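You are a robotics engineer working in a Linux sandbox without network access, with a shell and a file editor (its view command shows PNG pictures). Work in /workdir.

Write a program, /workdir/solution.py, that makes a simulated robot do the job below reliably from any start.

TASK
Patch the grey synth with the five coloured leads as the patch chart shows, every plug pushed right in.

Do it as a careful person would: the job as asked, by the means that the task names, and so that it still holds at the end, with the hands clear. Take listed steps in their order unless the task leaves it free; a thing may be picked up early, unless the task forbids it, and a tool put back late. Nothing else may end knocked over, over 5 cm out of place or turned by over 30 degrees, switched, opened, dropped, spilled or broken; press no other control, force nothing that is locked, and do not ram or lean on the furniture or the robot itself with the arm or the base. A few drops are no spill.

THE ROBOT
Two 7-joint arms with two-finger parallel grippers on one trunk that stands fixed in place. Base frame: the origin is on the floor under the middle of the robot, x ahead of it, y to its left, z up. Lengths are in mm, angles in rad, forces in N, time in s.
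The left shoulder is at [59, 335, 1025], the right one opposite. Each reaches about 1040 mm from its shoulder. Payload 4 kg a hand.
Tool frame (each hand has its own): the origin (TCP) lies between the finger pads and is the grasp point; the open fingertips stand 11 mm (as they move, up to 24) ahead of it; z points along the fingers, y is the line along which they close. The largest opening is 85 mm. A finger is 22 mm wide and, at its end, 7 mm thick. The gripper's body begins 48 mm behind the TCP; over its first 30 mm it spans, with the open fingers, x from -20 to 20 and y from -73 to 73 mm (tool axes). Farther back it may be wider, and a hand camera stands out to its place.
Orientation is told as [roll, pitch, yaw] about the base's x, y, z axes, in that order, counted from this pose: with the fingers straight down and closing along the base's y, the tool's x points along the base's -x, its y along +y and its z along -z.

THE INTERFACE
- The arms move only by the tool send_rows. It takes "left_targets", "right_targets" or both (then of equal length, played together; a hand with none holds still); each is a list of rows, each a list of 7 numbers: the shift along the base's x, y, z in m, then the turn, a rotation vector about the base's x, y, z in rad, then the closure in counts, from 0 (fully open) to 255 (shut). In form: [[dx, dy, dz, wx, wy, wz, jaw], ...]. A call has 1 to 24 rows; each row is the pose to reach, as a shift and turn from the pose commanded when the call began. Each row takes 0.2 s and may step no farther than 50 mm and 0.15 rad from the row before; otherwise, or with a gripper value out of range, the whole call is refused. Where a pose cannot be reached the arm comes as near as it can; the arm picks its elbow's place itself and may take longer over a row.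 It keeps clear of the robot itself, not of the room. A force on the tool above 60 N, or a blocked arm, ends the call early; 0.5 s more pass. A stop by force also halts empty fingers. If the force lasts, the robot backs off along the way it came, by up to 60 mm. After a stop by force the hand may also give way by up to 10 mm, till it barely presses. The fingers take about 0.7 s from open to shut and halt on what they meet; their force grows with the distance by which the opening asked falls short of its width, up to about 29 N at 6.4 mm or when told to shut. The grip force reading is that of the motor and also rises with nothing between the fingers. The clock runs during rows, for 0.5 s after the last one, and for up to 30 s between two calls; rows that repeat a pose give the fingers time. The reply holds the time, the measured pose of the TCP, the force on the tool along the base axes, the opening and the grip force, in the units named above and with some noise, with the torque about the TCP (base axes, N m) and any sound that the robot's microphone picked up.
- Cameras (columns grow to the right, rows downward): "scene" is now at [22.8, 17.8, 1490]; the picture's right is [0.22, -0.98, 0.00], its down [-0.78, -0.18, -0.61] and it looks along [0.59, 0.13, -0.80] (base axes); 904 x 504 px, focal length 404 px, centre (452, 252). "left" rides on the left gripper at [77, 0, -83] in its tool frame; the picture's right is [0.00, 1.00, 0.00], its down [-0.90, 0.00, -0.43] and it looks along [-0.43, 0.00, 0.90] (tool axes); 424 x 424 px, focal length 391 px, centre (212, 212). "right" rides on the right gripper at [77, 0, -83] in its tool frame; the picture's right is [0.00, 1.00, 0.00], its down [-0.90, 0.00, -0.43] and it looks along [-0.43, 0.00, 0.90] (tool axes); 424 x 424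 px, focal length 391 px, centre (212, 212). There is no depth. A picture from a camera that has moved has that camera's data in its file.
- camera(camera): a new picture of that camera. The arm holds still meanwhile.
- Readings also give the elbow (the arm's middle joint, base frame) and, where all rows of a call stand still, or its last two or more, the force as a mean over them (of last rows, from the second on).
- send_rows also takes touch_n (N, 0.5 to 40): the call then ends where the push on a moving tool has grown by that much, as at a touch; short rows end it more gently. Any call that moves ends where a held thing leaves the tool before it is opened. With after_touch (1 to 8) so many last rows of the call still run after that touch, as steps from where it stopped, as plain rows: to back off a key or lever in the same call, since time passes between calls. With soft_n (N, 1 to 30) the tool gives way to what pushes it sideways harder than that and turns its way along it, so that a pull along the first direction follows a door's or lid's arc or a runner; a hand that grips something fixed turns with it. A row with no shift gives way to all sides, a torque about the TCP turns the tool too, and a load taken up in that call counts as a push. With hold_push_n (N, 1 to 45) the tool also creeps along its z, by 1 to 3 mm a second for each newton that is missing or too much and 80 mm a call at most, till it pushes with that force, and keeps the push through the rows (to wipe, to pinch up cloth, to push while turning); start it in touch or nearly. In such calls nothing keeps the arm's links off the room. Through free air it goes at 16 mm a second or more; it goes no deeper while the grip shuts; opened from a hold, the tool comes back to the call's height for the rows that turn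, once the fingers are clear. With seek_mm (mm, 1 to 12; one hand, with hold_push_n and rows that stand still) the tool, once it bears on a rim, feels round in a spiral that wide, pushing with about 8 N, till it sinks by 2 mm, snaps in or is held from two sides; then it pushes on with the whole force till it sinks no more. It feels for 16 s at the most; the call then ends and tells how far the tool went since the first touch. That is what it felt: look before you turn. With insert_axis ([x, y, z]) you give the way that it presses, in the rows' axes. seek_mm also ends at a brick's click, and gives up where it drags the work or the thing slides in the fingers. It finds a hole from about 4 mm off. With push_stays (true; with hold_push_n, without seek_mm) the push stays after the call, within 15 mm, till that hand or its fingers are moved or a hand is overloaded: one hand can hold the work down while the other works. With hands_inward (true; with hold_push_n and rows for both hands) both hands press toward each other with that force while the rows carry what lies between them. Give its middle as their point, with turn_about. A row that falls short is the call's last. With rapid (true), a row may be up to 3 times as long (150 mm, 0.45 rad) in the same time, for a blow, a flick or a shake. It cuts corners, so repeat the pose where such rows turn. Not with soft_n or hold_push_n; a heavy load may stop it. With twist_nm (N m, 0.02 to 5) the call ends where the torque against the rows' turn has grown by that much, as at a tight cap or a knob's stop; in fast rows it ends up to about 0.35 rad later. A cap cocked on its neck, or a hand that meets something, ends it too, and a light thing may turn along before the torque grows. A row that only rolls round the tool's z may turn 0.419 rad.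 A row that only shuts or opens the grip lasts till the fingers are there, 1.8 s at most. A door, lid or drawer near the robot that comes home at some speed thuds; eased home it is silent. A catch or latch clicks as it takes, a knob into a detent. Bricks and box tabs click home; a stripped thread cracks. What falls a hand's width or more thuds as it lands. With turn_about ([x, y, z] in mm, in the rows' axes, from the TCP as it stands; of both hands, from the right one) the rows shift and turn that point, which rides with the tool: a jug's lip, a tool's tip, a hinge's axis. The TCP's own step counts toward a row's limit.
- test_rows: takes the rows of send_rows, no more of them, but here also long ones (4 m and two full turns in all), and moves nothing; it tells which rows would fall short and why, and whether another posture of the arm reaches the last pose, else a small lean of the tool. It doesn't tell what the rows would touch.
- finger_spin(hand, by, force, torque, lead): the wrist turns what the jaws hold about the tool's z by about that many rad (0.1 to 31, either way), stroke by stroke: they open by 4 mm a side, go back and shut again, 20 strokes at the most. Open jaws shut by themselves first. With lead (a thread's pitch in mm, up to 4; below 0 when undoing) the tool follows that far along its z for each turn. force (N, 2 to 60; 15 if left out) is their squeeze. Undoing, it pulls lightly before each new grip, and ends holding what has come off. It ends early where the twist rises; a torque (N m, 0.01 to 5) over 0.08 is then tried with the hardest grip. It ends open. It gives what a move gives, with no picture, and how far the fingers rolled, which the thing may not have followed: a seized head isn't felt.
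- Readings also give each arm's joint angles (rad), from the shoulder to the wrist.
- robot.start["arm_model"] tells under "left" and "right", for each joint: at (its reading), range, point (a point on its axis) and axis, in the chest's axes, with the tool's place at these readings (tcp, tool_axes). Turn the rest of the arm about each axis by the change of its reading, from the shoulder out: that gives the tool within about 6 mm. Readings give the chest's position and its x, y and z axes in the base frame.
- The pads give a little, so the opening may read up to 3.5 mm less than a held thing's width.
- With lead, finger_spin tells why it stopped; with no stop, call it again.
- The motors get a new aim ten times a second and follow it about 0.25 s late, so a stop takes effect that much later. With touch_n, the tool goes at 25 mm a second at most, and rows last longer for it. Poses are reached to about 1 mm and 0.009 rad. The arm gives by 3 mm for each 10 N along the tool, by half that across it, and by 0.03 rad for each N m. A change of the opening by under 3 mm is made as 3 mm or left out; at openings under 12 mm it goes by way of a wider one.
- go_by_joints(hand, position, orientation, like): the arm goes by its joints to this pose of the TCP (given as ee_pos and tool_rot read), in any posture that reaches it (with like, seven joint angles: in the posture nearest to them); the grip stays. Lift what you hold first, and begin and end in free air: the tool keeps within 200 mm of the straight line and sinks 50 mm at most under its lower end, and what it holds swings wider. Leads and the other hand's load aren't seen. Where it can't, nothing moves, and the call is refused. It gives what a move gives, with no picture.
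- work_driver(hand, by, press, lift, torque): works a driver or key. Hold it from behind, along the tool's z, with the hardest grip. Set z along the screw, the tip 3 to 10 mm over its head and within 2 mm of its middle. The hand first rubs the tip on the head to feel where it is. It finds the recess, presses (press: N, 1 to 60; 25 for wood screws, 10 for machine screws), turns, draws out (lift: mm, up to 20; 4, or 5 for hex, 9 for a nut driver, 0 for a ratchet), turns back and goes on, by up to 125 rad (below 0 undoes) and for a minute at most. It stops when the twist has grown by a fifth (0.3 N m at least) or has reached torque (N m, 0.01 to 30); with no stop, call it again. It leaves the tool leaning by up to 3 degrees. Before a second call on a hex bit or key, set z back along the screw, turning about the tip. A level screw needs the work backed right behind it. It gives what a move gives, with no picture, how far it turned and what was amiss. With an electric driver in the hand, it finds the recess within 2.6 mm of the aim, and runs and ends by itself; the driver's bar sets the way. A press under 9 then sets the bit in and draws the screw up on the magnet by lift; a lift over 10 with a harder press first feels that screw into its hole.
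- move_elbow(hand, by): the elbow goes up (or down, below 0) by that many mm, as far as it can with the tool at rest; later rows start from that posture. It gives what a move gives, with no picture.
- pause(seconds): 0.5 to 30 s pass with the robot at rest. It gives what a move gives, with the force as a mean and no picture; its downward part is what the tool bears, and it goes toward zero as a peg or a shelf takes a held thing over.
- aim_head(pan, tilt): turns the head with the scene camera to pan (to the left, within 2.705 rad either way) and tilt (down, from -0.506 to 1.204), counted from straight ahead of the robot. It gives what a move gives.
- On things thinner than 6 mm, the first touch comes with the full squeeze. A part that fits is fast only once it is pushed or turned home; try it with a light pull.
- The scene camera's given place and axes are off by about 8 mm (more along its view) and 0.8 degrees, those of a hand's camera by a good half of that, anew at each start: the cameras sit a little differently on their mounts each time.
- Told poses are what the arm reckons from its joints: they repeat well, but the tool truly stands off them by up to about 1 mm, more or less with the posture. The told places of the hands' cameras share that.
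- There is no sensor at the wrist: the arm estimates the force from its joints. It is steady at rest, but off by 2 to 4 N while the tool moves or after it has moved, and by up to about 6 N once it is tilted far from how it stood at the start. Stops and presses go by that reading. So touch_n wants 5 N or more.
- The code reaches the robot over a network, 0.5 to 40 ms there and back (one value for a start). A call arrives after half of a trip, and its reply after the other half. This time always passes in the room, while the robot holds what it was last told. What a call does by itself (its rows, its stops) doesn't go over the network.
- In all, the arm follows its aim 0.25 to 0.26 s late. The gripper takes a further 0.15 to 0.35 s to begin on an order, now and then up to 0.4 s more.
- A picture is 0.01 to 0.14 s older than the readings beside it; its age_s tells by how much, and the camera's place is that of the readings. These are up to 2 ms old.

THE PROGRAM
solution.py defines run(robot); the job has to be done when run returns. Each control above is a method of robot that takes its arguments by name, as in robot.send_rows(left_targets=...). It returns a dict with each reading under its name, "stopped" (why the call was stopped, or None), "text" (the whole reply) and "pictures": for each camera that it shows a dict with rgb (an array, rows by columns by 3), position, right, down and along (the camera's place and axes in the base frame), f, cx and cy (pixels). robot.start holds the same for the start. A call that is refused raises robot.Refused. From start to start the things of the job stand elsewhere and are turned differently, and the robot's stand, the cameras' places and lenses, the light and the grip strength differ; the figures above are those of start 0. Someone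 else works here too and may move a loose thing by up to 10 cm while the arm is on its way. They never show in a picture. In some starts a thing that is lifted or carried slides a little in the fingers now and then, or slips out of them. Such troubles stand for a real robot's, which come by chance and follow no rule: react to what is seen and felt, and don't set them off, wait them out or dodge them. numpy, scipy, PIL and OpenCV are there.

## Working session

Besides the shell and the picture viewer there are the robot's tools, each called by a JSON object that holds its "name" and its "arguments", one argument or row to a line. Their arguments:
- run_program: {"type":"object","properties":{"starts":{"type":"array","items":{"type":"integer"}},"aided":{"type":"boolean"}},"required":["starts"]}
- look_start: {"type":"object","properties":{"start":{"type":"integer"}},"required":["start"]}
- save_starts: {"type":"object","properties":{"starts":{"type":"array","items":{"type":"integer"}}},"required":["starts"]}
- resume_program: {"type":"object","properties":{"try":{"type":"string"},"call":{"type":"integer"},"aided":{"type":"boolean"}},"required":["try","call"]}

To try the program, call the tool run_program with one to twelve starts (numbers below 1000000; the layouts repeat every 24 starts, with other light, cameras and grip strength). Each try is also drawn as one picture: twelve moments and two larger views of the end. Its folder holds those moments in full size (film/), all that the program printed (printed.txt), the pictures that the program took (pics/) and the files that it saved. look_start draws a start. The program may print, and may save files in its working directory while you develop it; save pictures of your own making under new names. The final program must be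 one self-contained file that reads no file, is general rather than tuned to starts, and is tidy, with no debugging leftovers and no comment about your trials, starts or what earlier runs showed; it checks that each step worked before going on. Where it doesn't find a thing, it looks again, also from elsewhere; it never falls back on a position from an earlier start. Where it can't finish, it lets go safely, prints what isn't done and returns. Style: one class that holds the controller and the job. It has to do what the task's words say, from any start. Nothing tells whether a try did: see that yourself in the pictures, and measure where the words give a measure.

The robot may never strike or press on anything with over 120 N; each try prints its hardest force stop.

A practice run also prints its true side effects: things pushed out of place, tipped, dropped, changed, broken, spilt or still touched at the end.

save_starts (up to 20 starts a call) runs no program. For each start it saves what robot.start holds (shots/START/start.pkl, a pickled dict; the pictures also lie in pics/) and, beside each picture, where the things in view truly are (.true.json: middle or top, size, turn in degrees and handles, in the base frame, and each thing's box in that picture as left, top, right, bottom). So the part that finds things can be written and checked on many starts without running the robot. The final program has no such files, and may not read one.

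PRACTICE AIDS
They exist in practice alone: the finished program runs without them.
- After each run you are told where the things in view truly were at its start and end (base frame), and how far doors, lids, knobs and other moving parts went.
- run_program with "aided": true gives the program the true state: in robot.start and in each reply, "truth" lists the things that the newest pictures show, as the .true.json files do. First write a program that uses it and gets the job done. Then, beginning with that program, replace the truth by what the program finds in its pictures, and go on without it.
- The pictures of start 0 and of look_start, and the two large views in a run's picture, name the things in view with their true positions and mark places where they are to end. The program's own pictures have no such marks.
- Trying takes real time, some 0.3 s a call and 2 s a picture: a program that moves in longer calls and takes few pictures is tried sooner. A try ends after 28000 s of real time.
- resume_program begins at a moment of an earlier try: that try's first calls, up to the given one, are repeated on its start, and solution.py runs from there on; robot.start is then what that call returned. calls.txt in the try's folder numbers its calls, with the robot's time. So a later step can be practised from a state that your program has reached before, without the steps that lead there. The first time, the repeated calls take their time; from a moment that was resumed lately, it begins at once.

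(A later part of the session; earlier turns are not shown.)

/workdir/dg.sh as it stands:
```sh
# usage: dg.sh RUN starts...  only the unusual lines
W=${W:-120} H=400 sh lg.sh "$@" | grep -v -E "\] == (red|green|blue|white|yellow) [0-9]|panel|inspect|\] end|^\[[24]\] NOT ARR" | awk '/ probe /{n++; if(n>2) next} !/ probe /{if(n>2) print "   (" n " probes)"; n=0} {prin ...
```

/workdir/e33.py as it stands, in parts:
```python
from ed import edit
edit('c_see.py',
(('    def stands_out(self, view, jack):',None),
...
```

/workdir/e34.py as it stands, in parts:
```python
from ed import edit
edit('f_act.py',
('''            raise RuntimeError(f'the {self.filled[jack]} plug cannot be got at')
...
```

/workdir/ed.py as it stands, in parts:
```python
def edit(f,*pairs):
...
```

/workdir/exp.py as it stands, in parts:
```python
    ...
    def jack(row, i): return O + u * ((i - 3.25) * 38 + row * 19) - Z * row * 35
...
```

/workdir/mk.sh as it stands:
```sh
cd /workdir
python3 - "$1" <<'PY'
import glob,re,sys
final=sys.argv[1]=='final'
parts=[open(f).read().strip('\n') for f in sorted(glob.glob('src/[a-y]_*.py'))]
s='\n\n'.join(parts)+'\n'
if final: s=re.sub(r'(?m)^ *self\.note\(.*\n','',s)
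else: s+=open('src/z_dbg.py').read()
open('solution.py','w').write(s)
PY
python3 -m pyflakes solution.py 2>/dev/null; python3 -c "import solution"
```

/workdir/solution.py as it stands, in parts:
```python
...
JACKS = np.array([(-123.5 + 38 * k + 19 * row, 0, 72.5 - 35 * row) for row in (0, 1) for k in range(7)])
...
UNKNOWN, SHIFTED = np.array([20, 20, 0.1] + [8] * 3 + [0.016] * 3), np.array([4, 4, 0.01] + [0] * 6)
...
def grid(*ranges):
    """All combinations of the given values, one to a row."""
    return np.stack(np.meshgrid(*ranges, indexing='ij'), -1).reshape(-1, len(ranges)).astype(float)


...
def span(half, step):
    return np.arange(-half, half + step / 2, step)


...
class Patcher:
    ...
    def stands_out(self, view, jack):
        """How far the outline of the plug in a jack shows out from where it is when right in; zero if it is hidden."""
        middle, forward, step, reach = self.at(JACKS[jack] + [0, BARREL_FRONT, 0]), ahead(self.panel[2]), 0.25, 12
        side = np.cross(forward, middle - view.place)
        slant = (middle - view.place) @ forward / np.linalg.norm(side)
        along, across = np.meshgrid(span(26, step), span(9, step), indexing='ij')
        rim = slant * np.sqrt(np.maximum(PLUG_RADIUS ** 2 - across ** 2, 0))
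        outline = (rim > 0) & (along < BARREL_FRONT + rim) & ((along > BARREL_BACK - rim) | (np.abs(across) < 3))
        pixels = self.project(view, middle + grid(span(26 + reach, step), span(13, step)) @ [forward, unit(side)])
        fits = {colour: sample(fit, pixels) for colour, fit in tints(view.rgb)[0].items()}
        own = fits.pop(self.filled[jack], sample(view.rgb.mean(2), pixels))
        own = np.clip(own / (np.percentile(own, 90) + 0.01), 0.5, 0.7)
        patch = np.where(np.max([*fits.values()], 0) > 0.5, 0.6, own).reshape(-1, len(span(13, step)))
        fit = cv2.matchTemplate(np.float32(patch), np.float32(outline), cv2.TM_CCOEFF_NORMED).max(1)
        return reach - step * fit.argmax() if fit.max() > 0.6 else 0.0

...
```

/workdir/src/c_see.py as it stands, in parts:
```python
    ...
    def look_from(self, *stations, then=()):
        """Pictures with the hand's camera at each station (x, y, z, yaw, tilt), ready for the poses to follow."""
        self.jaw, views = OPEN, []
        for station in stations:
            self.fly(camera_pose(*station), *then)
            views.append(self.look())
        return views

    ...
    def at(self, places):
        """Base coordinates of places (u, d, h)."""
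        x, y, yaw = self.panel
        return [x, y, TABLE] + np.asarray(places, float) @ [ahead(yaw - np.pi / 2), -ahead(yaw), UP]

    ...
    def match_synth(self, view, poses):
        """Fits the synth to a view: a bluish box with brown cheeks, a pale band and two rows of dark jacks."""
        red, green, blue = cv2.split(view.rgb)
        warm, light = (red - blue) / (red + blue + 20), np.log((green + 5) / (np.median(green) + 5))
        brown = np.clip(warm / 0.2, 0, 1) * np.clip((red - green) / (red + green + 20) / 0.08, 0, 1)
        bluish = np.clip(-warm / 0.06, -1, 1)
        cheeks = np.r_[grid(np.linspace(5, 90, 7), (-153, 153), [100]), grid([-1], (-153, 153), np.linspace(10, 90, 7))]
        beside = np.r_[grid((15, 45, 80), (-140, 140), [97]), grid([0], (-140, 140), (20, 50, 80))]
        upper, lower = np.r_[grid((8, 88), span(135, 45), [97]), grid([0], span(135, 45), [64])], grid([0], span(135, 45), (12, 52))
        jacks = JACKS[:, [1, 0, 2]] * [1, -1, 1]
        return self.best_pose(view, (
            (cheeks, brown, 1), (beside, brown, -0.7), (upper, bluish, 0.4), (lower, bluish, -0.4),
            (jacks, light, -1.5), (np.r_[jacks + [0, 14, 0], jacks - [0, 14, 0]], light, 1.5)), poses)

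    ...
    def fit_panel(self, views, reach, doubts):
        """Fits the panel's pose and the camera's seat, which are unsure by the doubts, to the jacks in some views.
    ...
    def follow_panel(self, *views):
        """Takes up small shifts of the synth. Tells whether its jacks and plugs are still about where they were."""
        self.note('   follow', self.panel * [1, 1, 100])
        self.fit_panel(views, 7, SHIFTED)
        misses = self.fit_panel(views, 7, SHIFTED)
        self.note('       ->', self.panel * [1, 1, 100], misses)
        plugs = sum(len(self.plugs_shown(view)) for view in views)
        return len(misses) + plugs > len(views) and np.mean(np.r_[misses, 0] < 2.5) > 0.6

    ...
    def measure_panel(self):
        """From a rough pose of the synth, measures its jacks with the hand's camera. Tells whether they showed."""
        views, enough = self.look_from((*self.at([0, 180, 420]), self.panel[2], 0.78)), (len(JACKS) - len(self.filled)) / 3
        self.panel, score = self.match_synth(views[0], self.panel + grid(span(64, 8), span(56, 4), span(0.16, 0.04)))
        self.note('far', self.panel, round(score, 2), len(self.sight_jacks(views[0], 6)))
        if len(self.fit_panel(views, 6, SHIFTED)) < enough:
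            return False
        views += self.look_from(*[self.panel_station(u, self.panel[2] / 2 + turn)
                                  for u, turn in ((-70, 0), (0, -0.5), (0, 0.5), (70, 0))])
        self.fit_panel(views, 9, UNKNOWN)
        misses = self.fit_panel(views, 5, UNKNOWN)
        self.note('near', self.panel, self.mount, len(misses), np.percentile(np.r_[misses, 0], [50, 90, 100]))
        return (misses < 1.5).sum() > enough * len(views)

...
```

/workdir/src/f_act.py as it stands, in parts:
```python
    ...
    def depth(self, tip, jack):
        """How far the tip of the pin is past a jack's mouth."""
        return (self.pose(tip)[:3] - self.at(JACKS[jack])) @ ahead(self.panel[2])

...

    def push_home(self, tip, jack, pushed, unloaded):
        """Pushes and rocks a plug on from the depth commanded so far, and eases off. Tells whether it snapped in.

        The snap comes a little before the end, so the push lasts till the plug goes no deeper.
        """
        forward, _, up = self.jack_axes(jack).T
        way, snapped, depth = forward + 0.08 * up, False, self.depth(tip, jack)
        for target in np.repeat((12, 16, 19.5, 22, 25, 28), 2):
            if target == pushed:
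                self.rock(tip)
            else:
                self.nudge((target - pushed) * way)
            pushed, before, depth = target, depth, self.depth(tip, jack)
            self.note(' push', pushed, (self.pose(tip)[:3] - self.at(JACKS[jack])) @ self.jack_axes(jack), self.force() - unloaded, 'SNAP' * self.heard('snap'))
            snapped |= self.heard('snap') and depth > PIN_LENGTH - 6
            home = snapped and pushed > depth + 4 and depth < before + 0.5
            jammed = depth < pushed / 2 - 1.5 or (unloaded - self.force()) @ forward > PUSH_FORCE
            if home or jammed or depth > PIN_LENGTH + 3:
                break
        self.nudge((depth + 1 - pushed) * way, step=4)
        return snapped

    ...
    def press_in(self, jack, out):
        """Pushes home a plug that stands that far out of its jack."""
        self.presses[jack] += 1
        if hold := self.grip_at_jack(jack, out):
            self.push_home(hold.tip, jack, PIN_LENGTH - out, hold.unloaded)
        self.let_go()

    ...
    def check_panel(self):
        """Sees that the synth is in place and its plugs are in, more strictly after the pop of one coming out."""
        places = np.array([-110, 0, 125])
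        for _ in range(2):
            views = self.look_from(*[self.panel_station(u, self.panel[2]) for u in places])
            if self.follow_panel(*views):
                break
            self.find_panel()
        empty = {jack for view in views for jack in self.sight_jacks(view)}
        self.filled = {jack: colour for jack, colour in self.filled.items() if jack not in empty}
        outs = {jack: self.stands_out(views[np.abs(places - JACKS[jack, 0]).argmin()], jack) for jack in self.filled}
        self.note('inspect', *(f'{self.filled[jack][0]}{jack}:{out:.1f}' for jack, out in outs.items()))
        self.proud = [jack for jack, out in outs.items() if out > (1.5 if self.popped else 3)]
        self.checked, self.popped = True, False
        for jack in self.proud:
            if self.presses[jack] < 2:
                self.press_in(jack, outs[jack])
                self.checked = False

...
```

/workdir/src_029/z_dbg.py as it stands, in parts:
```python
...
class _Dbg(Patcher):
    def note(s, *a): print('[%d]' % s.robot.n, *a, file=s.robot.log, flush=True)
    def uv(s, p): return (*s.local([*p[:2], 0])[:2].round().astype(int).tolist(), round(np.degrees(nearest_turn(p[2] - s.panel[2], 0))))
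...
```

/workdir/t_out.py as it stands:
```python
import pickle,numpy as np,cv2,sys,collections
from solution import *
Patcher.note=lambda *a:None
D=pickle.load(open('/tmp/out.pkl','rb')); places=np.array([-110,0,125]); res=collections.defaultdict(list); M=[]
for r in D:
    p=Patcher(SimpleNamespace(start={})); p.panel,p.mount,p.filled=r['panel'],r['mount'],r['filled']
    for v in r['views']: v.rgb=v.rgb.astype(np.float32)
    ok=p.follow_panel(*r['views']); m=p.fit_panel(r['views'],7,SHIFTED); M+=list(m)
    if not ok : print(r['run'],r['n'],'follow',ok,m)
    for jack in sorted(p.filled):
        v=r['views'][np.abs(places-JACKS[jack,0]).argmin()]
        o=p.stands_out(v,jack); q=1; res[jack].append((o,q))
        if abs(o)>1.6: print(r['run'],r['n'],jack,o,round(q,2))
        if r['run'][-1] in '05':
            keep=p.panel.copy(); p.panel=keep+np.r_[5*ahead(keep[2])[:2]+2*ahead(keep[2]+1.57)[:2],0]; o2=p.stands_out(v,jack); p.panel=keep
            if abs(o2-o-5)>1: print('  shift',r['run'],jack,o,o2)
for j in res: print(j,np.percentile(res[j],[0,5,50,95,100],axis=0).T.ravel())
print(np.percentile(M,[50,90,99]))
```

```bash
cd /workdir && grep -v -E "posture|JOINTS" runs/031_start7211/log.txt | cut -c1-200
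```

```text
[0] was [625.57 185.96  -0.15] [ 0.79  2.47 -0.35 -0.01 -0.   -0.  ]
[8]    follow [655.57 135.96  -5.12]
[8]        -> [655.57 135.96  -5.12] []
[12] head [631.   170.    -0.13] 1.4
[15] far [626.   186.    -0.15] 1.75 4
[26] near [625.54 187.36  -0.15] [ 0.14  2.27  0.01 -0.01 -0.   -0.  ] 10 [0.13 0.26 0.37]
[35]    follow [625.54 187.36 -15.13]
[35]        -> [625.91 187.47 -14.97] [0.3  0.31 0.35 1.   0.37 0.27]
[35] inspect w13:1.8 w6:0.2 g5:-0.5 g10:0.0 b11:0.2 b3:-0.8 y4:-0.5 y7:-0.2 r9:-0.2 r0:-0.5
[35] now [625.91 187.47  -0.15] [ 0.14  2.27  0.01 -0.01 -0.   -0.  ] True [] {13: 'white', 6: 'white', 5: 'green', 10: 'green', 11: 'blue', 3: 'blue', 4: 'yellow', 7: 'yellow', 9: 'red', 0: 'red'}
[36]    MISPREDICTED [-0.18  0.77 -1.11  1.43 -2.25 -1.19  2.28] [ 0.01  0.6  -0.67  1.44 -2.59 -1.02  2.5 ]
[41]  pull 13.408523351295461 [ 1.9 -2.5  0.4]
[42]  pull 13.370267054241696 [ 5.8 -3.5  0.3]
[43]  pull 10.838569796549805 [ 6.7 -3.5  0.4]
[53]  pull 13.4637065106081 [ 2.6 -1.6 -0.4]
[54]  pull 13.088463007364707 [ 5.6 -1.5 -0.3]
[55]  pull 10.34408538123568 [ 6.5 -2.  -0.9]
[59] popped False
[68]    follow [625.91 187.47 -14.97]
[68]        -> [625.8  187.48 -15.04] [0.27 0.26 0.15 0.66 0.13 0.1 ]
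[68] inspect w13:3.5 w6:0.2 g5:1.5 g10:0.0 b11:0.0 b3:-0.8 y4:-0.8 y7:-0.5 r9:-0.2 r0:-0.5
[74]  push 12.0 [10.41  1.16  0.9 ] [-3.8 -0.5  0.1] 
[75]  push 12.0 [11.28  0.98  0.8 ] [-4.2  0.1 -2.4] 
[76]  push 16.0 [13.49  1.2   0.94] [-7.7  2.2 -2. ] 
[77]  push 16.0 [13.52  1.27  0.71] [-5.2  0.5 -1.8] 
[78]  push 19.5 [13.54  1.35  0.68] [-11.2   1.2  -0.7] 
[79]  push 19.5 [13.75  1.45  0.11] [-12.5   2.   -2. ] 
[80]  push 22.0 [14.24  1.52  0.11] [-16.1   2.4   0.3] 
[81]  push 22.0 [15.86  1.85  0.32] [-10.2   3.2  -1.7] 
[82]  push 25.0 [17.92  2.19  0.71] [-13.3   3.3  -0.6] 
[95]    follow [625.8  187.48 -15.04]
[95]        -> [627.9  186.14 -13.53] [0.28 0.21 0.25 0.64 0.16 0.09]
[95] inspect w13:1.2 w6:0.0 g5:1.2 g10:-0.2 b11:-0.2 b3:-0.8 y4:-0.8 y7:0.0 r9:-0.2 r0:-0.2
[97] end 1090.2 real 131 elbow -110 10
```

```bash
cd /workdir && for t in "0.4, 0.6" "0.45, 0.6" "0.5, 0.6" "0.4, 0.7"; do sh mk.sh; lo=${t%,*}; hi=${t#*, }; mid=$(python3 -c "print(($lo+$hi)/2)"); sed -i "s/+ 0.01), 0.5, 0.7)/+ 0.01), $t)/; s/> 0.5, 0.6, own/> 0.5, $mid, own/" solution.py; echo "== $t"; python3 t_out.py | grep -E "^(6|13|4|10) |shift"; done; sh mk.sh
```

```text
== 0.4, 0.6
4 [-1.5  -1.   -0.5  -0.25  0.    1.    1.    1.    1.    1.  ]
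6 [-0.75 -0.5   0.    0.5   1.    1.    1.    1.    1.    1.  ]
10 [-1.   -0.5  -0.25  0.25  1.75  1.    1.    1.    1.    1.  ]
13 [-0.75 -0.25  0.25  1.39  3.25  1.    1.    1.    1.    1.  ]
== 0.45, 0.6
4 [-1.5  -1.   -0.5  -0.21  0.    1.    1.    1.    1.    1.  ]
6 [-0.5 -0.5  0.   0.5  1.   1.   1.   1.   1.   1. ]
10 [-1.   -0.5  -0.25  0.25  1.75  1.    1.    1.    1.    1.  ]
13 [-0.75 -0.25  0.25  2.    3.    1.    1.    1.    1.    1.  ]
== 0.5, 0.6
4 [-1.25 -1.   -0.5   0.    0.    1.    1.    1.    1.    1.  ]
6 [-0.5 -0.5  0.   0.5  1.   1.   1.   1.   1.   1. ]
10 [-1.   -0.5   0.    0.25  1.75  1.    1.    1.    1.    1.  ]
13 [-12.    -0.25   0.25   2.25   3.5    1.     1.     1.     1.     1.  ]
== 0.4, 0.7
4 [-1.25 -1.   -0.5  -0.21  0.    1.    1.    1.    1.    1.  ]
6 [-0.5  -0.41  0.    0.5   1.    1.    1.    1.    1.    1.  ]
10 [-1.   -0.5   0.    0.25  1.75  1.    1.    1.    1.    1.  ]
13 [-0.5  -0.25  0.5   1.5   2.    1.    1.    1.    1.    1.  ]
```

```bash
cd /workdir && cat > e35.py <<'EOF'
from ed import edit
edit('f_act.py',
("def push_home(self, tip, jack, pushed, unloaded):","def push_home(self, tip, jack, pushed, unloaded, snapped=False):"),
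("way, snapped, depth = forward + 0.08 * up, False, self.depth(tip, jack)","way, depth = forward + 0.08 * up, self.depth(tip, jack)"),
('''"""Pushes home a plug that stands that far out of its jack."""''','''"""Pushes home a plug that stands that far out of its jack; one that is nearly in won't snap again."""'''),
("PIN_LENGTH - out, hold.unloaded)","PIN_LENGTH - out, hold.unloaded, snapped=out < 5)"),
("if out > (1.5 if self.popped else 3)]","if out > (3 if self.presses[jack] else 1.5)]"),
('''"""Sees that the synth is in place and its plugs are in, more strictly after the pop of one coming out."""''','''"""Sees where the synth is and which plugs are in, and presses any that stands out."""'''))
edit('c_see.py',
("        upper, lower = np.r_[grid((8, 88), span(135, 45), [97]), grid([0], span(135, 45), [64])], grid([0], span(135, 45), (12, 52))\n",
 "        along = span(135, 45)\n        upper, lower = np.r_[grid((8, 88), along, [97]), grid([0], along, [64])], grid([0], along, (12, 52))\n"),
("        views, enough = self.look_from((*self.at([0, 180, 420]), self.panel[2], 0.78)), (len(JACKS) - len(self.filled)) / 3\n",
 "        enough = (len(JACKS) - len(self.filled)) / 3\n        views = self.look_from((*self.at([0, 180, 420]), self.panel[2], 0.78))\n"),
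("        self.note('   follow', self.panel * [1, 1, 100])\n        self.fit_panel(views, 7, SHIFTED)\n        misses = self.fit_panel(views, 7, SHIFTED)\n        self.note('       ->', self.panel * [1, 1, 100], misses)\n",
 "        self.note('', setattr(self, 'p0', self.panel), quiet=True)\n        self.fit_panel(views, 7, SHIFTED)\n        misses = self.fit_panel(views, 7, SHIFTED)\n        self.note('   follow', (self.panel - self.p0) * [1, 1, 100], misses)\n"))
edit('z_dbg.py',("def note(s, *a): print(","def note(s, *a, quiet=False): quiet or print("))
EOF
PYTHONPATH=/workdir python3 e35.py && sh mk.sh final && awk 'length>120' solution.py; sh mk.sh; cat lg.sh
```

```text
# usage: lg.sh RUN [starts...]  short digest
r=$1; shift
for s in "$@"; do echo "#### $r $s"; grep -v -E " push|down|plan cost|loose|close|shut 1[12]|follow| probe 0.0 0.0 0.[23][69] . *[456]|\] elbow|posture| pull|MISPRED|JOINTS OFF| probe 0.0 0.0 0.2[5-7] . *[456]" runs/${r}_start$s/log.txt | sed -e "s/{'red.*//" -e 's/  */ /g' -e 's/left hand out of reach, approached as far as the arm can/REACH/' -e 's/ (1 is at the shoulder)//' -e 's/the force on the tool changed by as much as was asked; the commanded pose now l.*/TOUCH/' -e 's/landing None//' -e 's/landing \[ */L[/' -e 's/ 360.\]/]/' | cut -c1-${W:-150} | head -${H:-40}; done
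```

{"name": "run_program", "arguments": {
  "starts": [1072,2408,150001,150026,150051,150076,150101,150126,150151,150176,150201,150226]
}}

```text
start 1072: the program ran to its end; ended at 1086 s after 517 calls; force stops 0; side effects: none; picture: runs/032_start1072/film.png
truly, at the start (base frame, mm): green patch lead middle [573.0, 386.0, 733.0]; green plug middle [666.0, 375.0, 736.0], turned -109.0 degrees; green plug middle [652.0, 335.0, 736.0], turned -109.0 degrees; red patch lead middle [462.0, 271.0, 733.0]; red plug middle [553.0, 245.0, 736.0], turned -119.0 degrees; red plug middle [532.0, 209.0, 736.0], turned -119.0 degrees; white patch lead middle [438.0, 120.0, 733.0]; white plug middle [530.0, 136.0, 736.0], turned -93.0 degrees; white plug middle [529.0, 94.0, 736.0], turned -93.0 degrees; yellow patch lead middle [561.0, -124.0, 733.0]; yellow plug middle [627.0, -57.0, 736.0], turned -58.0 degrees; yellow plug middle [650.0, -93.0, 736.0], turned -58.0 degrees; blue patch lead middle [467.0, -146.0, 733.0]; blue plug middle [531.0, -78.0, 736.0], turned -56.0 degrees; blue plug middle [554.0, -113.0, 736.0], turned -57.0 degrees; model head middle [461.0, -255.0, 740.0], turned -60.0 degrees
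truly, at the end (base frame, mm): green patch lead middle [518.0, 96.0, 763.0]; green plug middle [600.0, 77.0, 802.0], turned 95.0 degrees; green plug middle [598.0, 133.0, 767.0], turned -88.0 degrees; red patch lead middle [532.0, 235.0, 771.0]; red plug middle [595.0, 266.0, 802.0], turned 92.0 degrees; red plug middle [597.0, 172.0, 767.0], turned -89.0 degrees; white patch lead middle [514.0, 33.0, 764.0]; white plug middle [601.0, 39.0, 802.0], turned -89.0 degrees; white plug middle [601.0, 19.0, 767.0], turned -88.0 degrees; yellow patch lead middle [511.0, 182.0, 786.0]; yellow plug middle [594.0, 247.0, 767.0], turned -88.0 degrees; yellow plug middle [598.0, 115.0, 802.0], turned -89.0 degrees; blue patch lead middle [513.0, 115.0, 778.0]; blue plug middle [599.0, 96.0, 767.0], turned -89.0 degrees; blue plug middle [598.0, 152.0, 802.0], turned -88.0 degrees; model hip block middle [465.0, -360.0, 742.0], turned -78.0 degrees
filled 10 time 1086.5 attempts 12

start 2408: the program ran to its end; ended at 922 s after 437 calls; force stops 0; side effects: none; picture: runs/032_start2408/film.png
truly, at the start (base frame, mm): green patch lead middle [596.0, 414.0, 733.0]; green plug middle [687.0, 392.0, 736.0], turned -116.0 degrees; green plug middle [668.0, 354.0, 736.0], turned -116.0 degrees; red patch lead middle [494.0, 269.0, 733.0]; red plug middle [585.0, 295.0, 736.0], turned -87.0 degrees; red plug middle [585.0, 253.0, 736.0], turned -84.0 degrees; white patch lead middle [461.0, 182.0, 733.0]; white plug middle [551.0, 188.0, 736.0], turned -95.0 degrees; white plug middle [553.0, 174.0, 736.0], turned -87.0 degrees; yellow patch lead middle [509.0, 97.0, 736.0]; yellow plug middle [593.0, 111.0, 737.0], turned 108.0 degrees; yellow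 plug middle [602.0, 85.0, 736.0], turned 77.0 degrees; blue patch lead middle [517.0, 23.0, 733.0]; blue plug middle [616.0, 3.0, 736.0], turned -110.0 degrees; blue plug middle [586.0, -27.0, 736.0], turned -106.0 degrees; model head middle [511.0, -206.0, 740.0], turned -60.0 degrees
truly, at the end (base frame, mm): green patch lead middle [596.0, 135.0, 764.0]; green plug middle [687.0, 145.0, 767.0], turned -103.0 degrees; green plug middle [675.0, 90.0, 802.0], turned -103.0 degrees; red patch lead middle [626.0, 253.0, 789.0]; red plug middle [696.0, 182.0, 767.0], turned -103.0 degrees; red plug middle [717.0, 275.0, 802.0], turned 77.0 degrees; white patch lead middle [581.0, 68.0, 764.0]; white plug middle [666.0, 53.0, 802.0], turned -103.0 degrees; white plug middle [662.0, 34.0, 767.0], turned -103.0 degrees; yellow patch lead middle [615.0, 208.0, 774.0]; yellow plug middle [683.0, 127.0, 802.0], turned 77.0 degrees; yellow plug middle [713.0, 256.0, 767.0], turned 77.0 degrees; blue patch lead middle [599.0, 154.0, 767.0]; blue plug middle [679.0, 108.0, 767.0], turned 77.0 degrees; blue plug middle [691.0, 164.0, 802.0], turned -103.0 degrees; model hip block middle [515.0, -310.0, 742.0], turned -78.0 degrees
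filled 10 time 921.8 attempts 12

start 150001: the program ran to its end; ended at 934 s after 445 calls; force stops 0; side effects: none; picture: runs/032_start150001/film.png
truly, at the start (base frame, mm): green patch lead middle [603.0, 371.0, 733.0]; green plug middle [693.0, 398.0, 736.0], turned -85.0 degrees; green plug middle [696.0, 357.0, 736.0], turned -85.0 degrees; red patch lead middle [508.0, 251.0, 733.0]; red plug middle [602.0, 258.0, 736.0], turned -99.0 degrees; red plug middle [595.0, 217.0, 736.0], turned -99.0 degrees; white patch lead middle [515.0, 157.0, 733.0]; white plug middle [605.0, 129.0, 736.0], turned -120.0 degrees; white plug middle [584.0, 93.0, 736.0], turned -120.0 degrees; yellow patch lead middle [488.0, 26.0, 733.0]; yellow plug middle [579.0, 51.0, 736.0], turned -87.0 degrees; yellow plug middle [581.0, 9.0, 736.0], turned -87.0 degrees; blue patch lead middle [483.0, -102.0, 733.0]; blue plug middle [576.0, -87.0, 736.0], turned -94.0 degrees; blue plug middle [573.0, -129.0, 736.0], turned -94.0 degrees; model head middle [511.0, -255.0, 740.0], turned -60.0 degrees
truly, at the end (base frame, mm): green patch lead middle [574.0, 73.0, 783.0]; green plug middle [656.0, 36.0, 802.0], turned 81.0 degrees; green plug middle [665.0, 93.0, 767.0], turned -99.0 degrees; red patch lead middle [597.0, 196.0, 789.0]; red plug middle [672.0, 130.0, 767.0], turned -100.0 degrees; red plug middle [687.0, 224.0, 802.0], turned 81.0 degrees; white patch lead middle [565.0, 10.0, 764.0]; white plug middle [650.0, -1.0, 802.0], turned -100.0 degrees; white plug middle [647.0, -20.0, 767.0], turned -99.0 degrees; yellow patch lead middle [590.0, 148.0, 785.0]; yellow plug middle [662.0, 74.0, 802.0], turned 81.0 degrees; yellow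 plug middle [684.0, 205.0, 767.0], turned -99.0 degrees; blue patch lead middle [576.0, 97.0, 771.0]; blue plug middle [659.0, 55.0, 767.0], turned 81.0 degrees; blue plug middle [668.0, 112.0, 802.0], turned -100.0 degrees; model hip block middle [515.0, -360.0, 742.0], turned -78.0 degrees
filled 10 time 934.0 attempts 13

start 150026: the program ran to its end; ended at 866 s after 416 calls; force stops 0; side effects: none; picture: runs/032_start150026/film.png
truly, at the start (base frame, mm): green patch lead middle [613.0, 293.0, 733.0]; green plug middle [703.0, 320.0, 736.0], turned -86.0 degrees; green plug middle [706.0, 278.0, 736.0], turned -86.0 degrees; red patch lead middle [463.0, 220.0, 733.0]; red plug middle [557.0, 223.0, 736.0], turned -101.0 degrees; red plug middle [549.0, 182.0, 736.0], turned -101.0 degrees; white patch lead middle [490.0, 142.0, 733.0]; white plug middle [583.0, 137.0, 736.0], turned -106.0 degrees; white plug middle [572.0, 96.0, 736.0], turned -106.0 degrees; yellow patch lead middle [488.0, 61.0, 733.0]; yellow plug middle [581.0, 46.0, 736.0], turned -112.0 degrees; yellow plug middle [565.0, 7.0, 736.0], turned -112.0 degrees; blue patch lead middle [504.0, -106.0, 733.0]; blue plug middle [590.0, -67.0, 736.0], turned -79.0 degrees; blue plug middle [598.0, -109.0, 736.0], turned -79.0 degrees; model head middle [511.0, -255.0, 740.0], turned -60.0 degrees
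truly, at the end (base frame, mm): green patch lead middle [608.0, -2.0, 761.0]; green plug middle [683.0, 49.0, 767.0], turned -76.0 degrees; green plug middle [697.0, -6.0, 802.0], turned -76.0 degrees; red patch lead middle [577.0, 111.0, 769.0]; red plug middle [650.0, 178.0, 802.0], turned -76.0 degrees; red plug middle [674.0, 86.0, 767.0], turned -76.0 degrees; white patch lead middle [627.0, -77.0, 774.0]; white plug middle [711.0, -62.0, 767.0], turned -76.0 degrees; white plug middle [706.0, -43.0, 802.0], turned 104.0 degrees; yellow patch lead middle [590.0, 73.0, 770.0]; yellow plug middle [655.0, 159.0, 767.0], turned -75.0 degrees; yellow plug middle [688.0, 30.0, 802.0], turned -76.0 degrees; blue patch lead middle [602.0, 17.0, 765.0]; blue plug middle [692.0, 12.0, 767.0], turned 105.0 degrees; blue plug middle [678.0, 67.0, 802.0], turned -76.0 degrees; model hip block middle [515.0, -360.0, 742.0], turned -78.0 degrees
filled 10 time 866.1 attempts 11

start 150051: the program ran to its end; ended at 929 s after 433 calls; force stops 0; side effects: none; picture: runs/032_start150051/film.png
truly, at the start (base frame, mm): green patch lead middle [431.0, 274.0, 733.0]; green plug middle [506.0, 328.0, 736.0], turned -65.0 degrees; green plug middle [524.0, 294.0, 736.0], turned -69.0 degrees; red patch lead middle [456.0, 208.0, 733.0]; red plug middle [548.0, 228.0, 736.0], turned -87.0 degrees; red plug middle [548.0, 187.0, 736.0], turned -93.0 degrees; white patch lead middle [460.0, 137.0, 733.0]; white plug middle [551.0, 156.0, 736.0], turned -91.0 degrees; white plug middle [551.0, 114.0, 736.0], turned -91.0 degrees; yellow patch lead middle [434.0, 47.0, 733.0]; yellow plug middle [525.0, 71.0, 736.0], turned -88.0 degrees; yellow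 plug middle [527.0, 29.0, 736.0], turned -88.0 degrees; blue patch lead middle [436.0, -50.0, 733.0]; blue plug middle [524.0, -17.0, 736.0], turned -83.0 degrees; blue plug middle [530.0, -59.0, 736.0], turned -83.0 degrees; lamp arm middle [559.0, -237.0, 759.0], turned -100.0 degrees
truly, at the end (base frame, mm): green patch lead middle [517.0, 81.0, 782.0]; green plug middle [599.0, 44.0, 802.0], turned 81.0 degrees; green plug middle [608.0, 101.0, 767.0], turned -99.0 degrees; red patch lead middle [536.0, 197.0, 766.0]; red plug middle [628.0, 232.0, 802.0], turned -99.0 degrees; red plug middle [613.0, 138.0, 767.0], turned -99.0 degrees; white patch lead middle [506.0, 6.0, 776.0]; white plug middle [590.0, -12.0, 767.0], turned -99.0 degrees; white plug middle [593.0, 7.0, 802.0], turned 81.0 degrees; yellow patch lead middle [532.0, 157.0, 766.0]; yellow plug middle [625.0, 213.0, 767.0], turned -99.0 degrees; yellow plug middle [605.0, 82.0, 802.0], turned -99.0 degrees; blue patch lead middle [522.0, 111.0, 761.0]; blue plug middle [611.0, 119.0, 802.0], turned -99.0 degrees; blue plug middle [602.0, 63.0, 767.0], turned -99.0 degrees; model hip block middle [465.0, -360.0, 742.0], turned -78.0 degrees
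filled 10 time 928.8 attempts 11

start 150076: the program ran to its end; ended at 930 s after 434 calls; force stops 0; side effects: none; picture: runs/032_start150076/film.png
truly, at the start (base frame, mm): green patch lead middle [448.0, 282.0, 733.0]; green plug middle [538.0, 311.0, 736.0], turned -85.0 degrees; green plug middle [541.0, 269.0, 736.0], turned -85.0 degrees; red patch lead middle [410.0, 223.0, 733.0]; red plug middle [504.0, 231.0, 736.0], turned -98.0 degrees; red plug middle [498.0, 190.0, 736.0], turned -98.0 degrees; white patch lead middle [412.0, 153.0, 733.0]; white plug middle [505.0, 150.0, 736.0], turned -104.0 degrees; white plug middle [495.0, 110.0, 736.0], turned -104.0 degrees; yellow patch lead middle [571.0, -113.0, 733.0]; yellow plug middle [653.0, -67.0, 736.0], turned -74.0 degrees; yellow plug middle [665.0, -108.0, 736.0], turned -74.0 degrees; blue patch lead middle [454.0, -96.0, 733.0]; blue plug middle [545.0, -72.0, 736.0], turned -89.0 degrees; blue plug middle [546.0, -114.0, 736.0], turned -89.0 degrees; lamp arm middle [559.0, -237.0, 759.0], turned -100.0 degrees
truly, at the end (base frame, mm): green patch lead middle [572.0, 94.0, 783.0]; green plug middle [657.0, 65.0, 801.0], turned 86.0 degrees; green plug middle [661.0, 122.0, 767.0], turned -94.0 degrees; red patch lead middle [584.0, 218.0, 790.0]; red plug middle [664.0, 160.0, 767.0], turned -94.0 degrees; red plug middle [670.0, 254.0, 802.0], turned 86.0 degrees; white patch lead middle [568.0, 29.0, 764.0]; white plug middle [655.0, 27.0, 802.0], turned -94.0 degrees; white plug middle [653.0, 8.0, 767.0], turned -94.0 degrees; yellow patch lead middle [579.0, 179.0, 779.0]; yellow plug middle [659.0, 103.0, 802.0], turned -94.0 degrees; yellow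 plug middle [669.0, 236.0, 767.0], turned 86.0 degrees; blue patch lead middle [574.0, 126.0, 763.0]; blue plug middle [662.0, 141.0, 802.0], turned -94.0 degrees; blue plug middle [658.0, 84.0, 767.0], turned -94.0 degrees; model hip block middle [465.0, -360.0, 742.0], turned -78.0 degrees
filled 10 time 929.7 attempts 11

start 150101: the program ran to its end; ended at 850 s after 404 calls; force stops 0; side effects: none; picture: runs/032_start150101/film.png
truly, at the start (base frame, mm): green patch lead middle [474.0, 345.0, 733.0]; green plug middle [567.0, 353.0, 736.0], turned -98.0 degrees; green plug middle [561.0, 311.0, 736.0], turned -98.0 degrees; red patch lead middle [533.0, 206.0, 733.0]; red plug middle [624.0, 228.0, 736.0], turned -86.0 degrees; red plug middle [626.0, 192.0, 736.0], turned -90.0 degrees; white patch lead middle [515.0, 143.0, 733.0]; white plug middle [608.0, 129.0, 736.0], turned -108.0 degrees; white plug middle [593.0, 92.0, 736.0], turned -112.0 degrees; yellow patch lead middle [501.0, 26.0, 733.0]; yellow plug middle [594.0, 40.0, 736.0], turned -94.0 degrees; yellow plug middle [591.0, -2.0, 736.0], turned -94.0 degrees; blue patch lead middle [583.0, -127.0, 733.0]; blue plug middle [672.0, -96.0, 736.0], turned -84.0 degrees; blue plug middle [676.0, -138.0, 736.0], turned -84.0 degrees; model head middle [511.0, -255.0, 740.0], turned -60.0 degrees
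truly, at the end (base frame, mm): green patch lead middle [613.0, 117.0, 765.0]; green plug middle [705.0, 136.0, 767.0], turned -100.0 degrees; green plug middle [695.0, 80.0, 802.0], turned -100.0 degrees; red patch lead middle [636.0, 234.0, 765.0]; red plug middle [728.0, 267.0, 802.0], turned -100.0 degrees; red plug middle [712.0, 173.0, 767.0], turned -100.0 degrees; white patch lead middle [602.0, 46.0, 766.0]; white plug middle [685.0, 24.0, 767.0], turned -100.0 degrees; white plug middle [689.0, 42.0, 802.0], turned -100.0 degrees; yellow patch lead middle [632.0, 189.0, 763.0]; yellow plug middle [725.0, 248.0, 767.0], turned -100.0 degrees; yellow plug middle [702.0, 117.0, 802.0], turned -100.0 degrees; blue patch lead middle [625.0, 154.0, 771.0]; blue plug middle [698.0, 99.0, 767.0], turned -100.0 degrees; blue plug middle [708.0, 155.0, 802.0], turned 80.0 degrees; model hip block middle [515.0, -360.0, 742.0], turned -78.0 degrees
filled 10 time 849.5 attempts 10

start 150126: the program ran to its end; ended at 982 s after 464 calls; force stops 0; side effects: none; picture: runs/032_start150126/film.png
truly, at the start (base frame, mm): green patch lead middle [517.0, 470.0, 733.0]; green plug middle [605.0, 439.0, 736.0], turned -122.0 degrees; green plug middle [583.0, 403.0, 736.0], turned -122.0 degrees; red patch lead middle [460.0, 318.0, 733.0]; red plug middle [553.0, 306.0, 736.0], turned -111.0 degrees; red plug middle [538.0, 267.0, 736.0], turned -111.0 degrees; white patch lead middle [462.0, 134.0, 733.0]; white plug middle [545.0, 176.0, 736.0], turned -76.0 degrees; white plug middle [556.0, 136.0, 736.0], turned -76.0 degrees; yellow patch lead middle [440.0, 49.0, 733.0]; yellow plug middle [527.0, 86.0, 736.0], turned -79.0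 degrees; yellow plug middle [534.0, 45.0, 736.0], turned -79.0 degrees; blue patch lead middle [556.0, -84.0, 733.0]; blue plug middle [649.0, -70.0, 736.0], turned -95.0 degrees; blue plug middle [645.0, -112.0, 736.0], turned -95.0 degrees; model head middle [461.0, -205.0, 740.0], turned -60.0 degrees
truly, at the end (base frame, mm): green patch lead middle [516.0, 99.0, 765.0]; green plug middle [604.0, 119.0, 767.0], turned -94.0 degrees; green plug middle [600.0, 62.0, 802.0], turned -94.0 degrees; red patch lead middle [526.0, 216.0, 788.0]; red plug middle [607.0, 157.0, 767.0], turned -94.0 degrees; red plug middle [614.0, 252.0, 802.0], turned 86.0 degrees; white patch lead middle [511.0, 18.0, 777.0]; white plug middle [596.0, 6.0, 767.0], turned -94.0 degrees; white plug middle [598.0, 24.0, 802.0], turned 86.0 degrees; yellow patch lead middle [524.0, 167.0, 783.0]; yellow plug middle [603.0, 100.0, 802.0], turned 86.0 degrees; yellow plug middle [612.0, 233.0, 767.0], turned -94.0 degrees; blue patch lead middle [517.0, 115.0, 766.0]; blue plug middle [602.0, 81.0, 767.0], turned 86.0 degrees; blue plug middle [605.0, 138.0, 802.0], turned -94.0 degrees; model hip block middle [465.0, -310.0, 742.0], turned -78.0 degrees
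filled 10 time 982.3 attempts 13

start 150151: the program ran to its end; ended at 962 s after 453 calls; force stops 0; side effects: none; picture: runs/032_start150151/film.png
truly, at the start (base frame, mm): green patch lead middle [603.0, 352.0, 733.0]; green plug middle [690.0, 387.0, 736.0], turned -81.0 degrees; green plug middle [697.0, 345.0, 736.0], turned -81.0 degrees; red patch lead middle [501.0, 248.0, 733.0]; red plug middle [595.0, 249.0, 736.0], turned -102.0 degrees; red plug middle [586.0, 208.0, 736.0], turned -102.0 degrees; white patch lead middle [502.0, 134.0, 733.0]; white plug middle [595.0, 126.0, 736.0], turned -107.0 degrees; white plug middle [583.0, 86.0, 736.0], turned -107.0 degrees; yellow patch lead middle [454.0, 39.0, 733.0]; yellow plug middle [548.0, 44.0, 736.0], turned -100.0 degrees; yellow plug middle [541.0, 2.0, 736.0], turned -100.0 degrees; blue patch lead middle [595.0, -146.0, 733.0]; blue plug middle [666.0, -84.0, 736.0], turned -62.0 degrees; blue plug middle [685.0, -122.0, 736.0], turned -62.0 degrees; model head middle [511.0, -255.0, 740.0], turned -60.0 degrees
truly, at the end (base frame, mm): green patch lead middle [560.0, 95.0, 764.0]; green plug middle [647.0, 124.0, 767.0], turned -91.0 degrees; green plug middle [646.0, 67.0, 802.0], turned -91.0 degrees; red patch lead middle [565.0, 217.0, 789.0]; red plug middle [648.0, 162.0, 767.0], turned -91.0 degrees; red plug middle [650.0, 257.0, 802.0], turned 89.0 degrees; white patch lead middle [560.0, 29.0, 763.0]; white plug middle [645.0, 29.0, 802.0], turned -91.0 degrees; white plug middle [645.0, 10.0, 767.0], turned -91.0 degrees; yellow patch lead middle [564.0, 168.0, 784.0]; yellow plug middle [647.0, 105.0, 802.0], turned 89.0 degrees; yellow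 plug middle [649.0, 238.0, 767.0], turned -91.0 degrees; blue patch lead middle [560.0, 123.0, 764.0]; blue plug middle [648.0, 143.0, 802.0], turned -91.0 degrees; blue plug middle [647.0, 86.0, 767.0], turned -91.0 degrees; model hip block middle [515.0, -360.0, 742.0], turned -78.0 degrees
filled 10 time 962.0 attempts 12

start 150176: the program ran to its end; ended at 928 s after 443 calls; force stops 0; side effects: none; picture: runs/032_start150176/film.png
truly, at the start (base frame, mm): green patch lead middle [596.0, 414.0, 733.0]; green plug middle [687.0, 392.0, 736.0], turned -116.0 degrees; green plug middle [668.0, 354.0, 736.0], turned -116.0 degrees; red patch lead middle [494.0, 269.0, 733.0]; red plug middle [585.0, 295.0, 736.0], turned -87.0 degrees; red plug middle [585.0, 253.0, 736.0], turned -84.0 degrees; white patch lead middle [461.0, 182.0, 733.0]; white plug middle [551.0, 188.0, 736.0], turned -95.0 degrees; white plug middle [553.0, 174.0, 736.0], turned -87.0 degrees; yellow patch lead middle [509.0, 97.0, 736.0]; yellow plug middle [593.0, 111.0, 737.0], turned 108.0 degrees; yellow plug middle [602.0, 85.0, 736.0], turned 77.0 degrees; blue patch lead middle [517.0, 23.0, 733.0]; blue plug middle [616.0, 3.0, 736.0], turned -110.0 degrees; blue plug middle [586.0, -27.0, 736.0], turned -106.0 degrees; model head middle [511.0, -206.0, 740.0], turned -60.0 degrees
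truly, at the end (base frame, mm): green patch lead middle [595.0, 132.0, 783.0]; green plug middle [674.0, 90.0, 802.0], turned 77.0 degrees; green plug middle [687.0, 145.0, 767.0], turned -103.0 degrees; red patch lead middle [626.0, 253.0, 789.0]; red plug middle [696.0, 182.0, 767.0], turned -103.0 degrees; red plug middle [717.0, 275.0, 802.0], turned 77.0 degrees; white patch lead middle [579.0, 60.0, 774.0]; white plug middle [662.0, 34.0, 767.0], turned -103.0 degrees; white plug middle [666.0, 53.0, 802.0], turned 77.0 degrees; yellow patch lead middle [616.0, 214.0, 778.0]; yellow plug middle [713.0, 256.0, 767.0], turned -103.0 degrees; yellow plug middle [683.0, 127.0, 802.0], turned 77.0 degrees; blue patch lead middle [599.0, 155.0, 770.0]; blue plug middle [679.0, 108.0, 767.0], turned 77.0 degrees; blue plug middle [692.0, 164.0, 802.0], turned -103.0 degrees; model hip block middle [515.0, -310.0, 742.0], turned -78.0 degrees
filled 10 time 928.4 attempts 12

start 150201: the program ran to its end; ended at 925 s after 435 calls; force stops 0; side effects: none; picture: runs/032_start150201/film.png
truly, at the start (base frame, mm): green patch lead middle [464.0, 277.0, 733.0]; green plug middle [545.0, 324.0, 736.0], turned -73.0 degrees; green plug middle [557.0, 284.0, 736.0], turned -73.0 degrees; red patch lead middle [458.0, 194.0, 734.0]; red plug middle [541.0, 240.0, 736.0], turned -74.0 degrees; red plug middle [551.0, 200.0, 736.0], turned -75.0 degrees; white patch lead middle [472.0, 137.0, 734.0]; white plug middle [566.0, 131.0, 736.0], turned -102.0 degrees; white plug middle [553.0, 92.0, 736.0], turned -104.0 degrees; yellow patch lead middle [475.0, 40.0, 733.0]; yellow plug middle [569.0, 41.0, 736.0], turned -102.0 degrees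; yellow plug middle [560.0, 0.0, 736.0], turned -102.0 degrees; blue patch lead middle [474.0, -95.0, 733.0]; blue plug middle [567.0, -81.0, 736.0], turned -95.0 degrees; blue plug middle [563.0, -123.0, 736.0], turned -95.0 degrees; model head middle [511.0, -256.0, 740.0], turned -60.0 degrees
truly, at the end (base frame, mm): green patch lead middle [577.0, 71.0, 766.0]; green plug middle [668.0, 85.0, 767.0], turned -100.0 degrees; green plug middle [658.0, 29.0, 802.0], turned -100.0 degrees; red patch lead middle [603.0, 189.0, 790.0]; red plug middle [675.0, 122.0, 767.0], turned -101.0 degrees; red plug middle [692.0, 215.0, 802.0], turned 80.0 degrees; white patch lead middle [565.0, 4.0, 764.0]; white plug middle [651.0, -9.0, 802.0], turned -101.0 degrees; white plug middle [648.0, -28.0, 767.0], turned -100.0 degrees; yellow patch lead middle [594.0, 141.0, 784.0]; yellow plug middle [665.0, 66.0, 802.0], turned 79.0 degrees; yellow plug middle [689.0, 197.0, 767.0], turned -100.0 degrees; blue patch lead middle [579.0, 91.0, 770.0]; blue plug middle [661.0, 47.0, 767.0], turned 79.0 degrees; blue plug middle [672.0, 104.0, 802.0], turned -101.0 degrees; model hip block middle [515.0, -360.0, 742.0], turned -78.0 degrees
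filled 10 time 924.7 attempts 12

start 150226: the program ran to its end; ended at 847 s after 397 calls; force stops 0; side effects: none; picture: runs/032_start150226/film.png
truly, at the start (base frame, mm): green patch lead middle [577.0, 432.0, 733.0]; green plug middle [644.0, 498.0, 736.0], turned -58.0 degrees; green plug middle [666.0, 462.0, 736.0], turned -58.0 degrees; red patch lead middle [422.0, 302.0, 733.0]; red plug middle [512.0, 329.0, 736.0], turned -86.0 degrees; red plug middle [515.0, 287.0, 736.0], turned -86.0 degrees; white patch lead middle [452.0, 242.0, 733.0]; white plug middle [546.0, 247.0, 736.0], turned -99.0 degrees; white plug middle [539.0, 206.0, 736.0], turned -99.0 degrees; yellow patch lead middle [426.0, 108.0, 733.0]; yellow plug middle [512.0, 145.0, 736.0], turned -80.0 degrees; yellow plug middle [520.0, 104.0, 736.0], turned -80.0 degrees; blue patch lead middle [557.0, -6.0, 733.0]; blue plug middle [651.0, -13.0, 736.0], turned -108.0 degrees; blue plug middle [638.0, -53.0, 736.0], turned -108.0 degrees; model head middle [461.0, -156.0, 740.0], turned -60.0 degrees
truly, at the end (base frame, mm): green patch lead middle [583.0, 107.0, 763.0]; green plug middle [654.0, 165.0, 767.0], turned -70.0 degrees; green plug middle [673.0, 111.0, 802.0], turned -70.0 degrees; red patch lead middle [545.0, 223.0, 788.0]; red plug middle [641.0, 201.0, 767.0], turned -71.0 degrees; red plug middle [610.0, 290.0, 802.0], turned 110.0 degrees; white patch lead middle [606.0, 43.0, 764.0]; white plug middle [686.0, 76.0, 802.0], turned -71.0 degrees; white plug middle [692.0, 58.0, 767.0], turned -70.0 degrees; yellow patch lead middle [559.0, 180.0, 772.0]; yellow plug middle [616.0, 273.0, 767.0], turned -70.0 degrees;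 yellow plug middle [660.0, 147.0, 802.0], turned -71.0 degrees; blue patch lead middle [575.0, 126.0, 767.0]; blue plug middle [667.0, 129.0, 767.0], turned 109.0 degrees; blue plug middle [648.0, 183.0, 802.0], turned -70.0 degrees; model hip block middle [465.0, -260.0, 742.0], turned -78.0 degrees
filled 10 time 847.4 attempts 10
```

```bash
cd /workdir && rm -rf src_032 && cp -r src src_032 && W=130 sh dg.sh 032 1072 2408 150001 150026 150051 150076 150101 150126 150151 150176 150201 150226 | grep -v -E "\] (far|near|head) " | head -150; grep -h -E "\] (far|near|head) " runs/032_start*/log.txt | cut -c1-140 | paste - - - | sed 's/  */ /g' | cut -c1-230
```

```text
#### 032 1072
[105] == green lay
[108] pinch at (-219, 30, -19) (-210, 5, -19) 0.0
[115] tow 2.3 [-210. 5.] [-210. 5.] [-214. 15.] [30. 90.]
[166] == green again 10 [144. 105.]
 [175] ['heard: pop']
[193] probe 0.0 0.0 0.26 [3.86 0.09 1.46] [-5.4 0.2 0.7] roll 0.0
 [416] stopped in row 6 (left hand): TOUCH
[416] NOT ARRIVED [ 509.36 194.26 1090. 0. 0. 0.5 ] [545.31 195.7 887.72 -0.3 0. 0.33] [ 0.55 0.36 0.38 2.01 -0.33 0.49 0.35] [190
[416] stalled [-0.4 1.1 -1. ] 12.2
#### 032 2408
[172] == yellow lay
[174] pinch at (115, 179, 19) (118, 193, 13) 0.0
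[181] tow 2.7 [118. 193.] [118. 193.] [123. 201.] [264. 188.]
[339] == white lay
[341] pinch at (32, 213, 25) (37, 226, 19) 0.0
[349] tow 2.7 [ 37. 226.] [ 37. 226.] [ 40. 235.] [212. 229.]
#### 032 150001
[327] == white lay
[330] pinch at (-31, 117, -20) None 0.0
[338] == white lay
[340] pinch at (-5, 174, -20) (-14, 195, -20) 0.0
[348] tow 2.7 [-14. 195.] [-14. 195.] [-17. 205.] [180. 235.]
[434] NOT ARRIVED [ 624.29 -103.15 915.62 -0.16 0.52 0.26] [616. -91.3 905.8 -0.16 0.46 0.33] [ 0.84 1.13 -0.18 0.58 -2.42 -1.53 2
#### 032 150026
[121] probe 0.0 0.0 0.52 [ 4.44 -0.34 -0.13] [-4.8 0.1 -0.3] roll 0.52
[154] probe 0.0 0.0 0.26 [ 3.89 -0.06 -0.43] [-3.7 -1.5 0. ] roll 0.0
[243] == yellow lay
[245] pinch at (-21, 187, -32) (-11, 171, -32) 0.0
[253] tow 2.8 [-11. 171.] [-11. 171.] [-34. 204.] [ 43. 276.]
#### 032 150051
[182] == yellow lay
[184] pinch at (102, 124, 15) (104, 136, 15) 0.0
[192] tow 2.7 [104. 136.] [104. 136.] [106. 145.] [240. 130.]
#### 032 150076
[333] == white lay
[336] pinch at (27, 219, -8) (24, 239, -8) 0.0
[344] tow 2.9 [ 24. 239.] [ 24. 239.] [ 23. 249.] [153. 288.]
#### 032 150101
[341] probe 0.0 0.0 0.26 [-1.68 -0.57 0.11] [-17.4 4.4 5.3] roll -0.52
[346] probe 0.0 2.0 0.26 [-1.6 -0.14 2.15] [-15.9 5.6 4.7] roll -0.52
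   (3 probes)
#### 032 150126
[103] == green lay
[106] pinch at (-293, 96, -26) (-302, 114, -26) 0.0
[114] tow 3.1 [-302. 114.] [-302. 114.] [-307. 123.] [-73. 226.]
[269] == yellow lay
[271] pinch at (121, 192, 16) (114, 169, 16) 0.0
[279] tow 2.9 [114. 169.] [114. 169.] [141. 198.] [284. 175.]
[364] == red lay
[367] pinch at (-144, 139, -2) (-145, 157, -2) 0.0
[375] tow 2.9 [-145. 157.] [-145. 157.] [-148. 166.] [-270. 124.]
#### 032 150151
[253] == red lay
[256] pinch at (-125, 116, -17) (-128, 132, -11) 0.0
[264] tow 3.1 [-128. 132.] [-128. 132.] [-131. 142.] [-255. 76.]
[277] == white lay
[280] pinch at (20, 180, -23) (29, 165, -17) 0.0
[288] tow 3.1 [ 29. 165.] [ 29. 165.] [ 26. 174.] [186. 213.]
#### 032 150176
[176] == yellow lay
[178] pinch at (115, 180, 19) (118, 194, 13) 0.0
[186] tow 2.7 [118. 194.] [118. 194.] [123. 203.] [265. 190.]
[344] == white lay
[346] pinch at (34, 218, 25) (6, 225, 1) 0.0
[354] tow 2.7 [ 6. 225.] [ 6. 225.] [ 8. 235.] [-122. 287.]
#### 032 150201
[322] == white lay
[325] pinch at (-69, 160, -43) (-81, 172, -37) 0.0
[333] tow 2.5 [-81. 172.] [-81. 172.] [-88. 180.] [-296. 121.]
[336] stalled [-1. -0.6 -0.3] 0.9
#### 032 150226
[81] probe 0.0 0.0 0.26 [ 3.99 1.45 -0.37] [-4.5 -1.9 0.6] roll 0.0
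[9] head [592. 155. 0.03] 1.17	[12] far [608. 139.5 0.03] 1.7 14	[20] near [610.38 142.04 0.03] [ -1.83 1.63 -10.67 0.01 0. 0. ] 45 [0.15 0.27 0.5 ]
[7] head [685. 113. -0.15] 2.42	[9] far [684. 96.5 -0.17] 2.35 14	[18] near [679.8 97.83 -0.17] [ 0.8 4.05 2.09 0. -0. -0. ] 45 [0.18 0.35 0.65]
[7] head [675. 51.5 0.26] 2.21	[10] far [695. 57.5 0.25] 2.64 14	[19] near [693.34 60.82 0.25] [-0.85 0.97 5.56 0. -0.01 0. ] 43 [0.19 0.45 0.59]
[9] head [617. 95. -0.16] 2.03	[11] far [626. 106.5 -0.15] 2.32 14	[22] near [621.78 107.15 -0.16] [-1.21 3.74 1.92 0. 0. 0. ] 45 [0.36 0.64 0.81]
[7] head [701. 141.5 -0.08] 2.63	[9] far [679. 132.5 -0.06] 2.33 14	[18] near [673.21 130.13 -0.07] [ 2.03 4.35 2.29 -0. 0. 0.01] 43 [0.1 0.2 0.33]
[7] head [729. 150. -0.15] 2.12	[9] far [723. 138.5 -0.17] 2.44 14	[19] near [719.37 142.8 -0.17] [-2.46 3.51 -4.15 -0. -0. 0. ] 46 [0.14 0.23 0.36]
[9] head [602. 105.5 -0.07] 1.24	[12] far [617. 124.5 -0.06] 2.59 14	[20] near [616.98 127.33 -0.07] [-0.93 -2.38 6.58 -0. -0.01 0.01] 43 [0.3 0.46 0.68]
[7] head [653. 129. -0.02] 2.49	[10] far [661. 131.5 -0.01] 2.42 14	[21] near [659.74 135.4 -0.01] [-0.63 1.75 2.18 0. -0.01 0. ] 43 [0.22 0.41 0.7 ]
[9] head [682. 155.5 -0.25] 1.75	[12] far [702. 153.5 -0.22] 2.68 14	[22] near [700.27 152.38 -0.23] [ 1.64 2.21 -0.26 0. -0. 0.01] 44 [0.11 0.46 0.67]
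[7] head [680. 78. -0.19] 1.56	[10] far [681. 92. -0.18] 2.16 14	[21] near [683.04 91.91 -0.18] [-2.98 -3.68 10.72 -0. 0.01 -0. ] 43 [0.18 0.35 0.5 ]
[9] head [670. 184.5 0.34] 2.36	[11] far [660. 177.5 0.34] 2.37 14	[19] near [662.76 179.5 0.34] [ 0.07 -2.54 0.85 0. -0. -0. ] 44 [0.14 0.32 0.71]
[7] head [696. 143. -0.23] 1.87	[9] far [699. 147.5 -0.23] 1.39 13	[20] near [701.92 152.79 -0.23] [ -2.37 3.35 -11.53 0.01 -0. -0. ] 47 [0.11 0.21 0.25]
```

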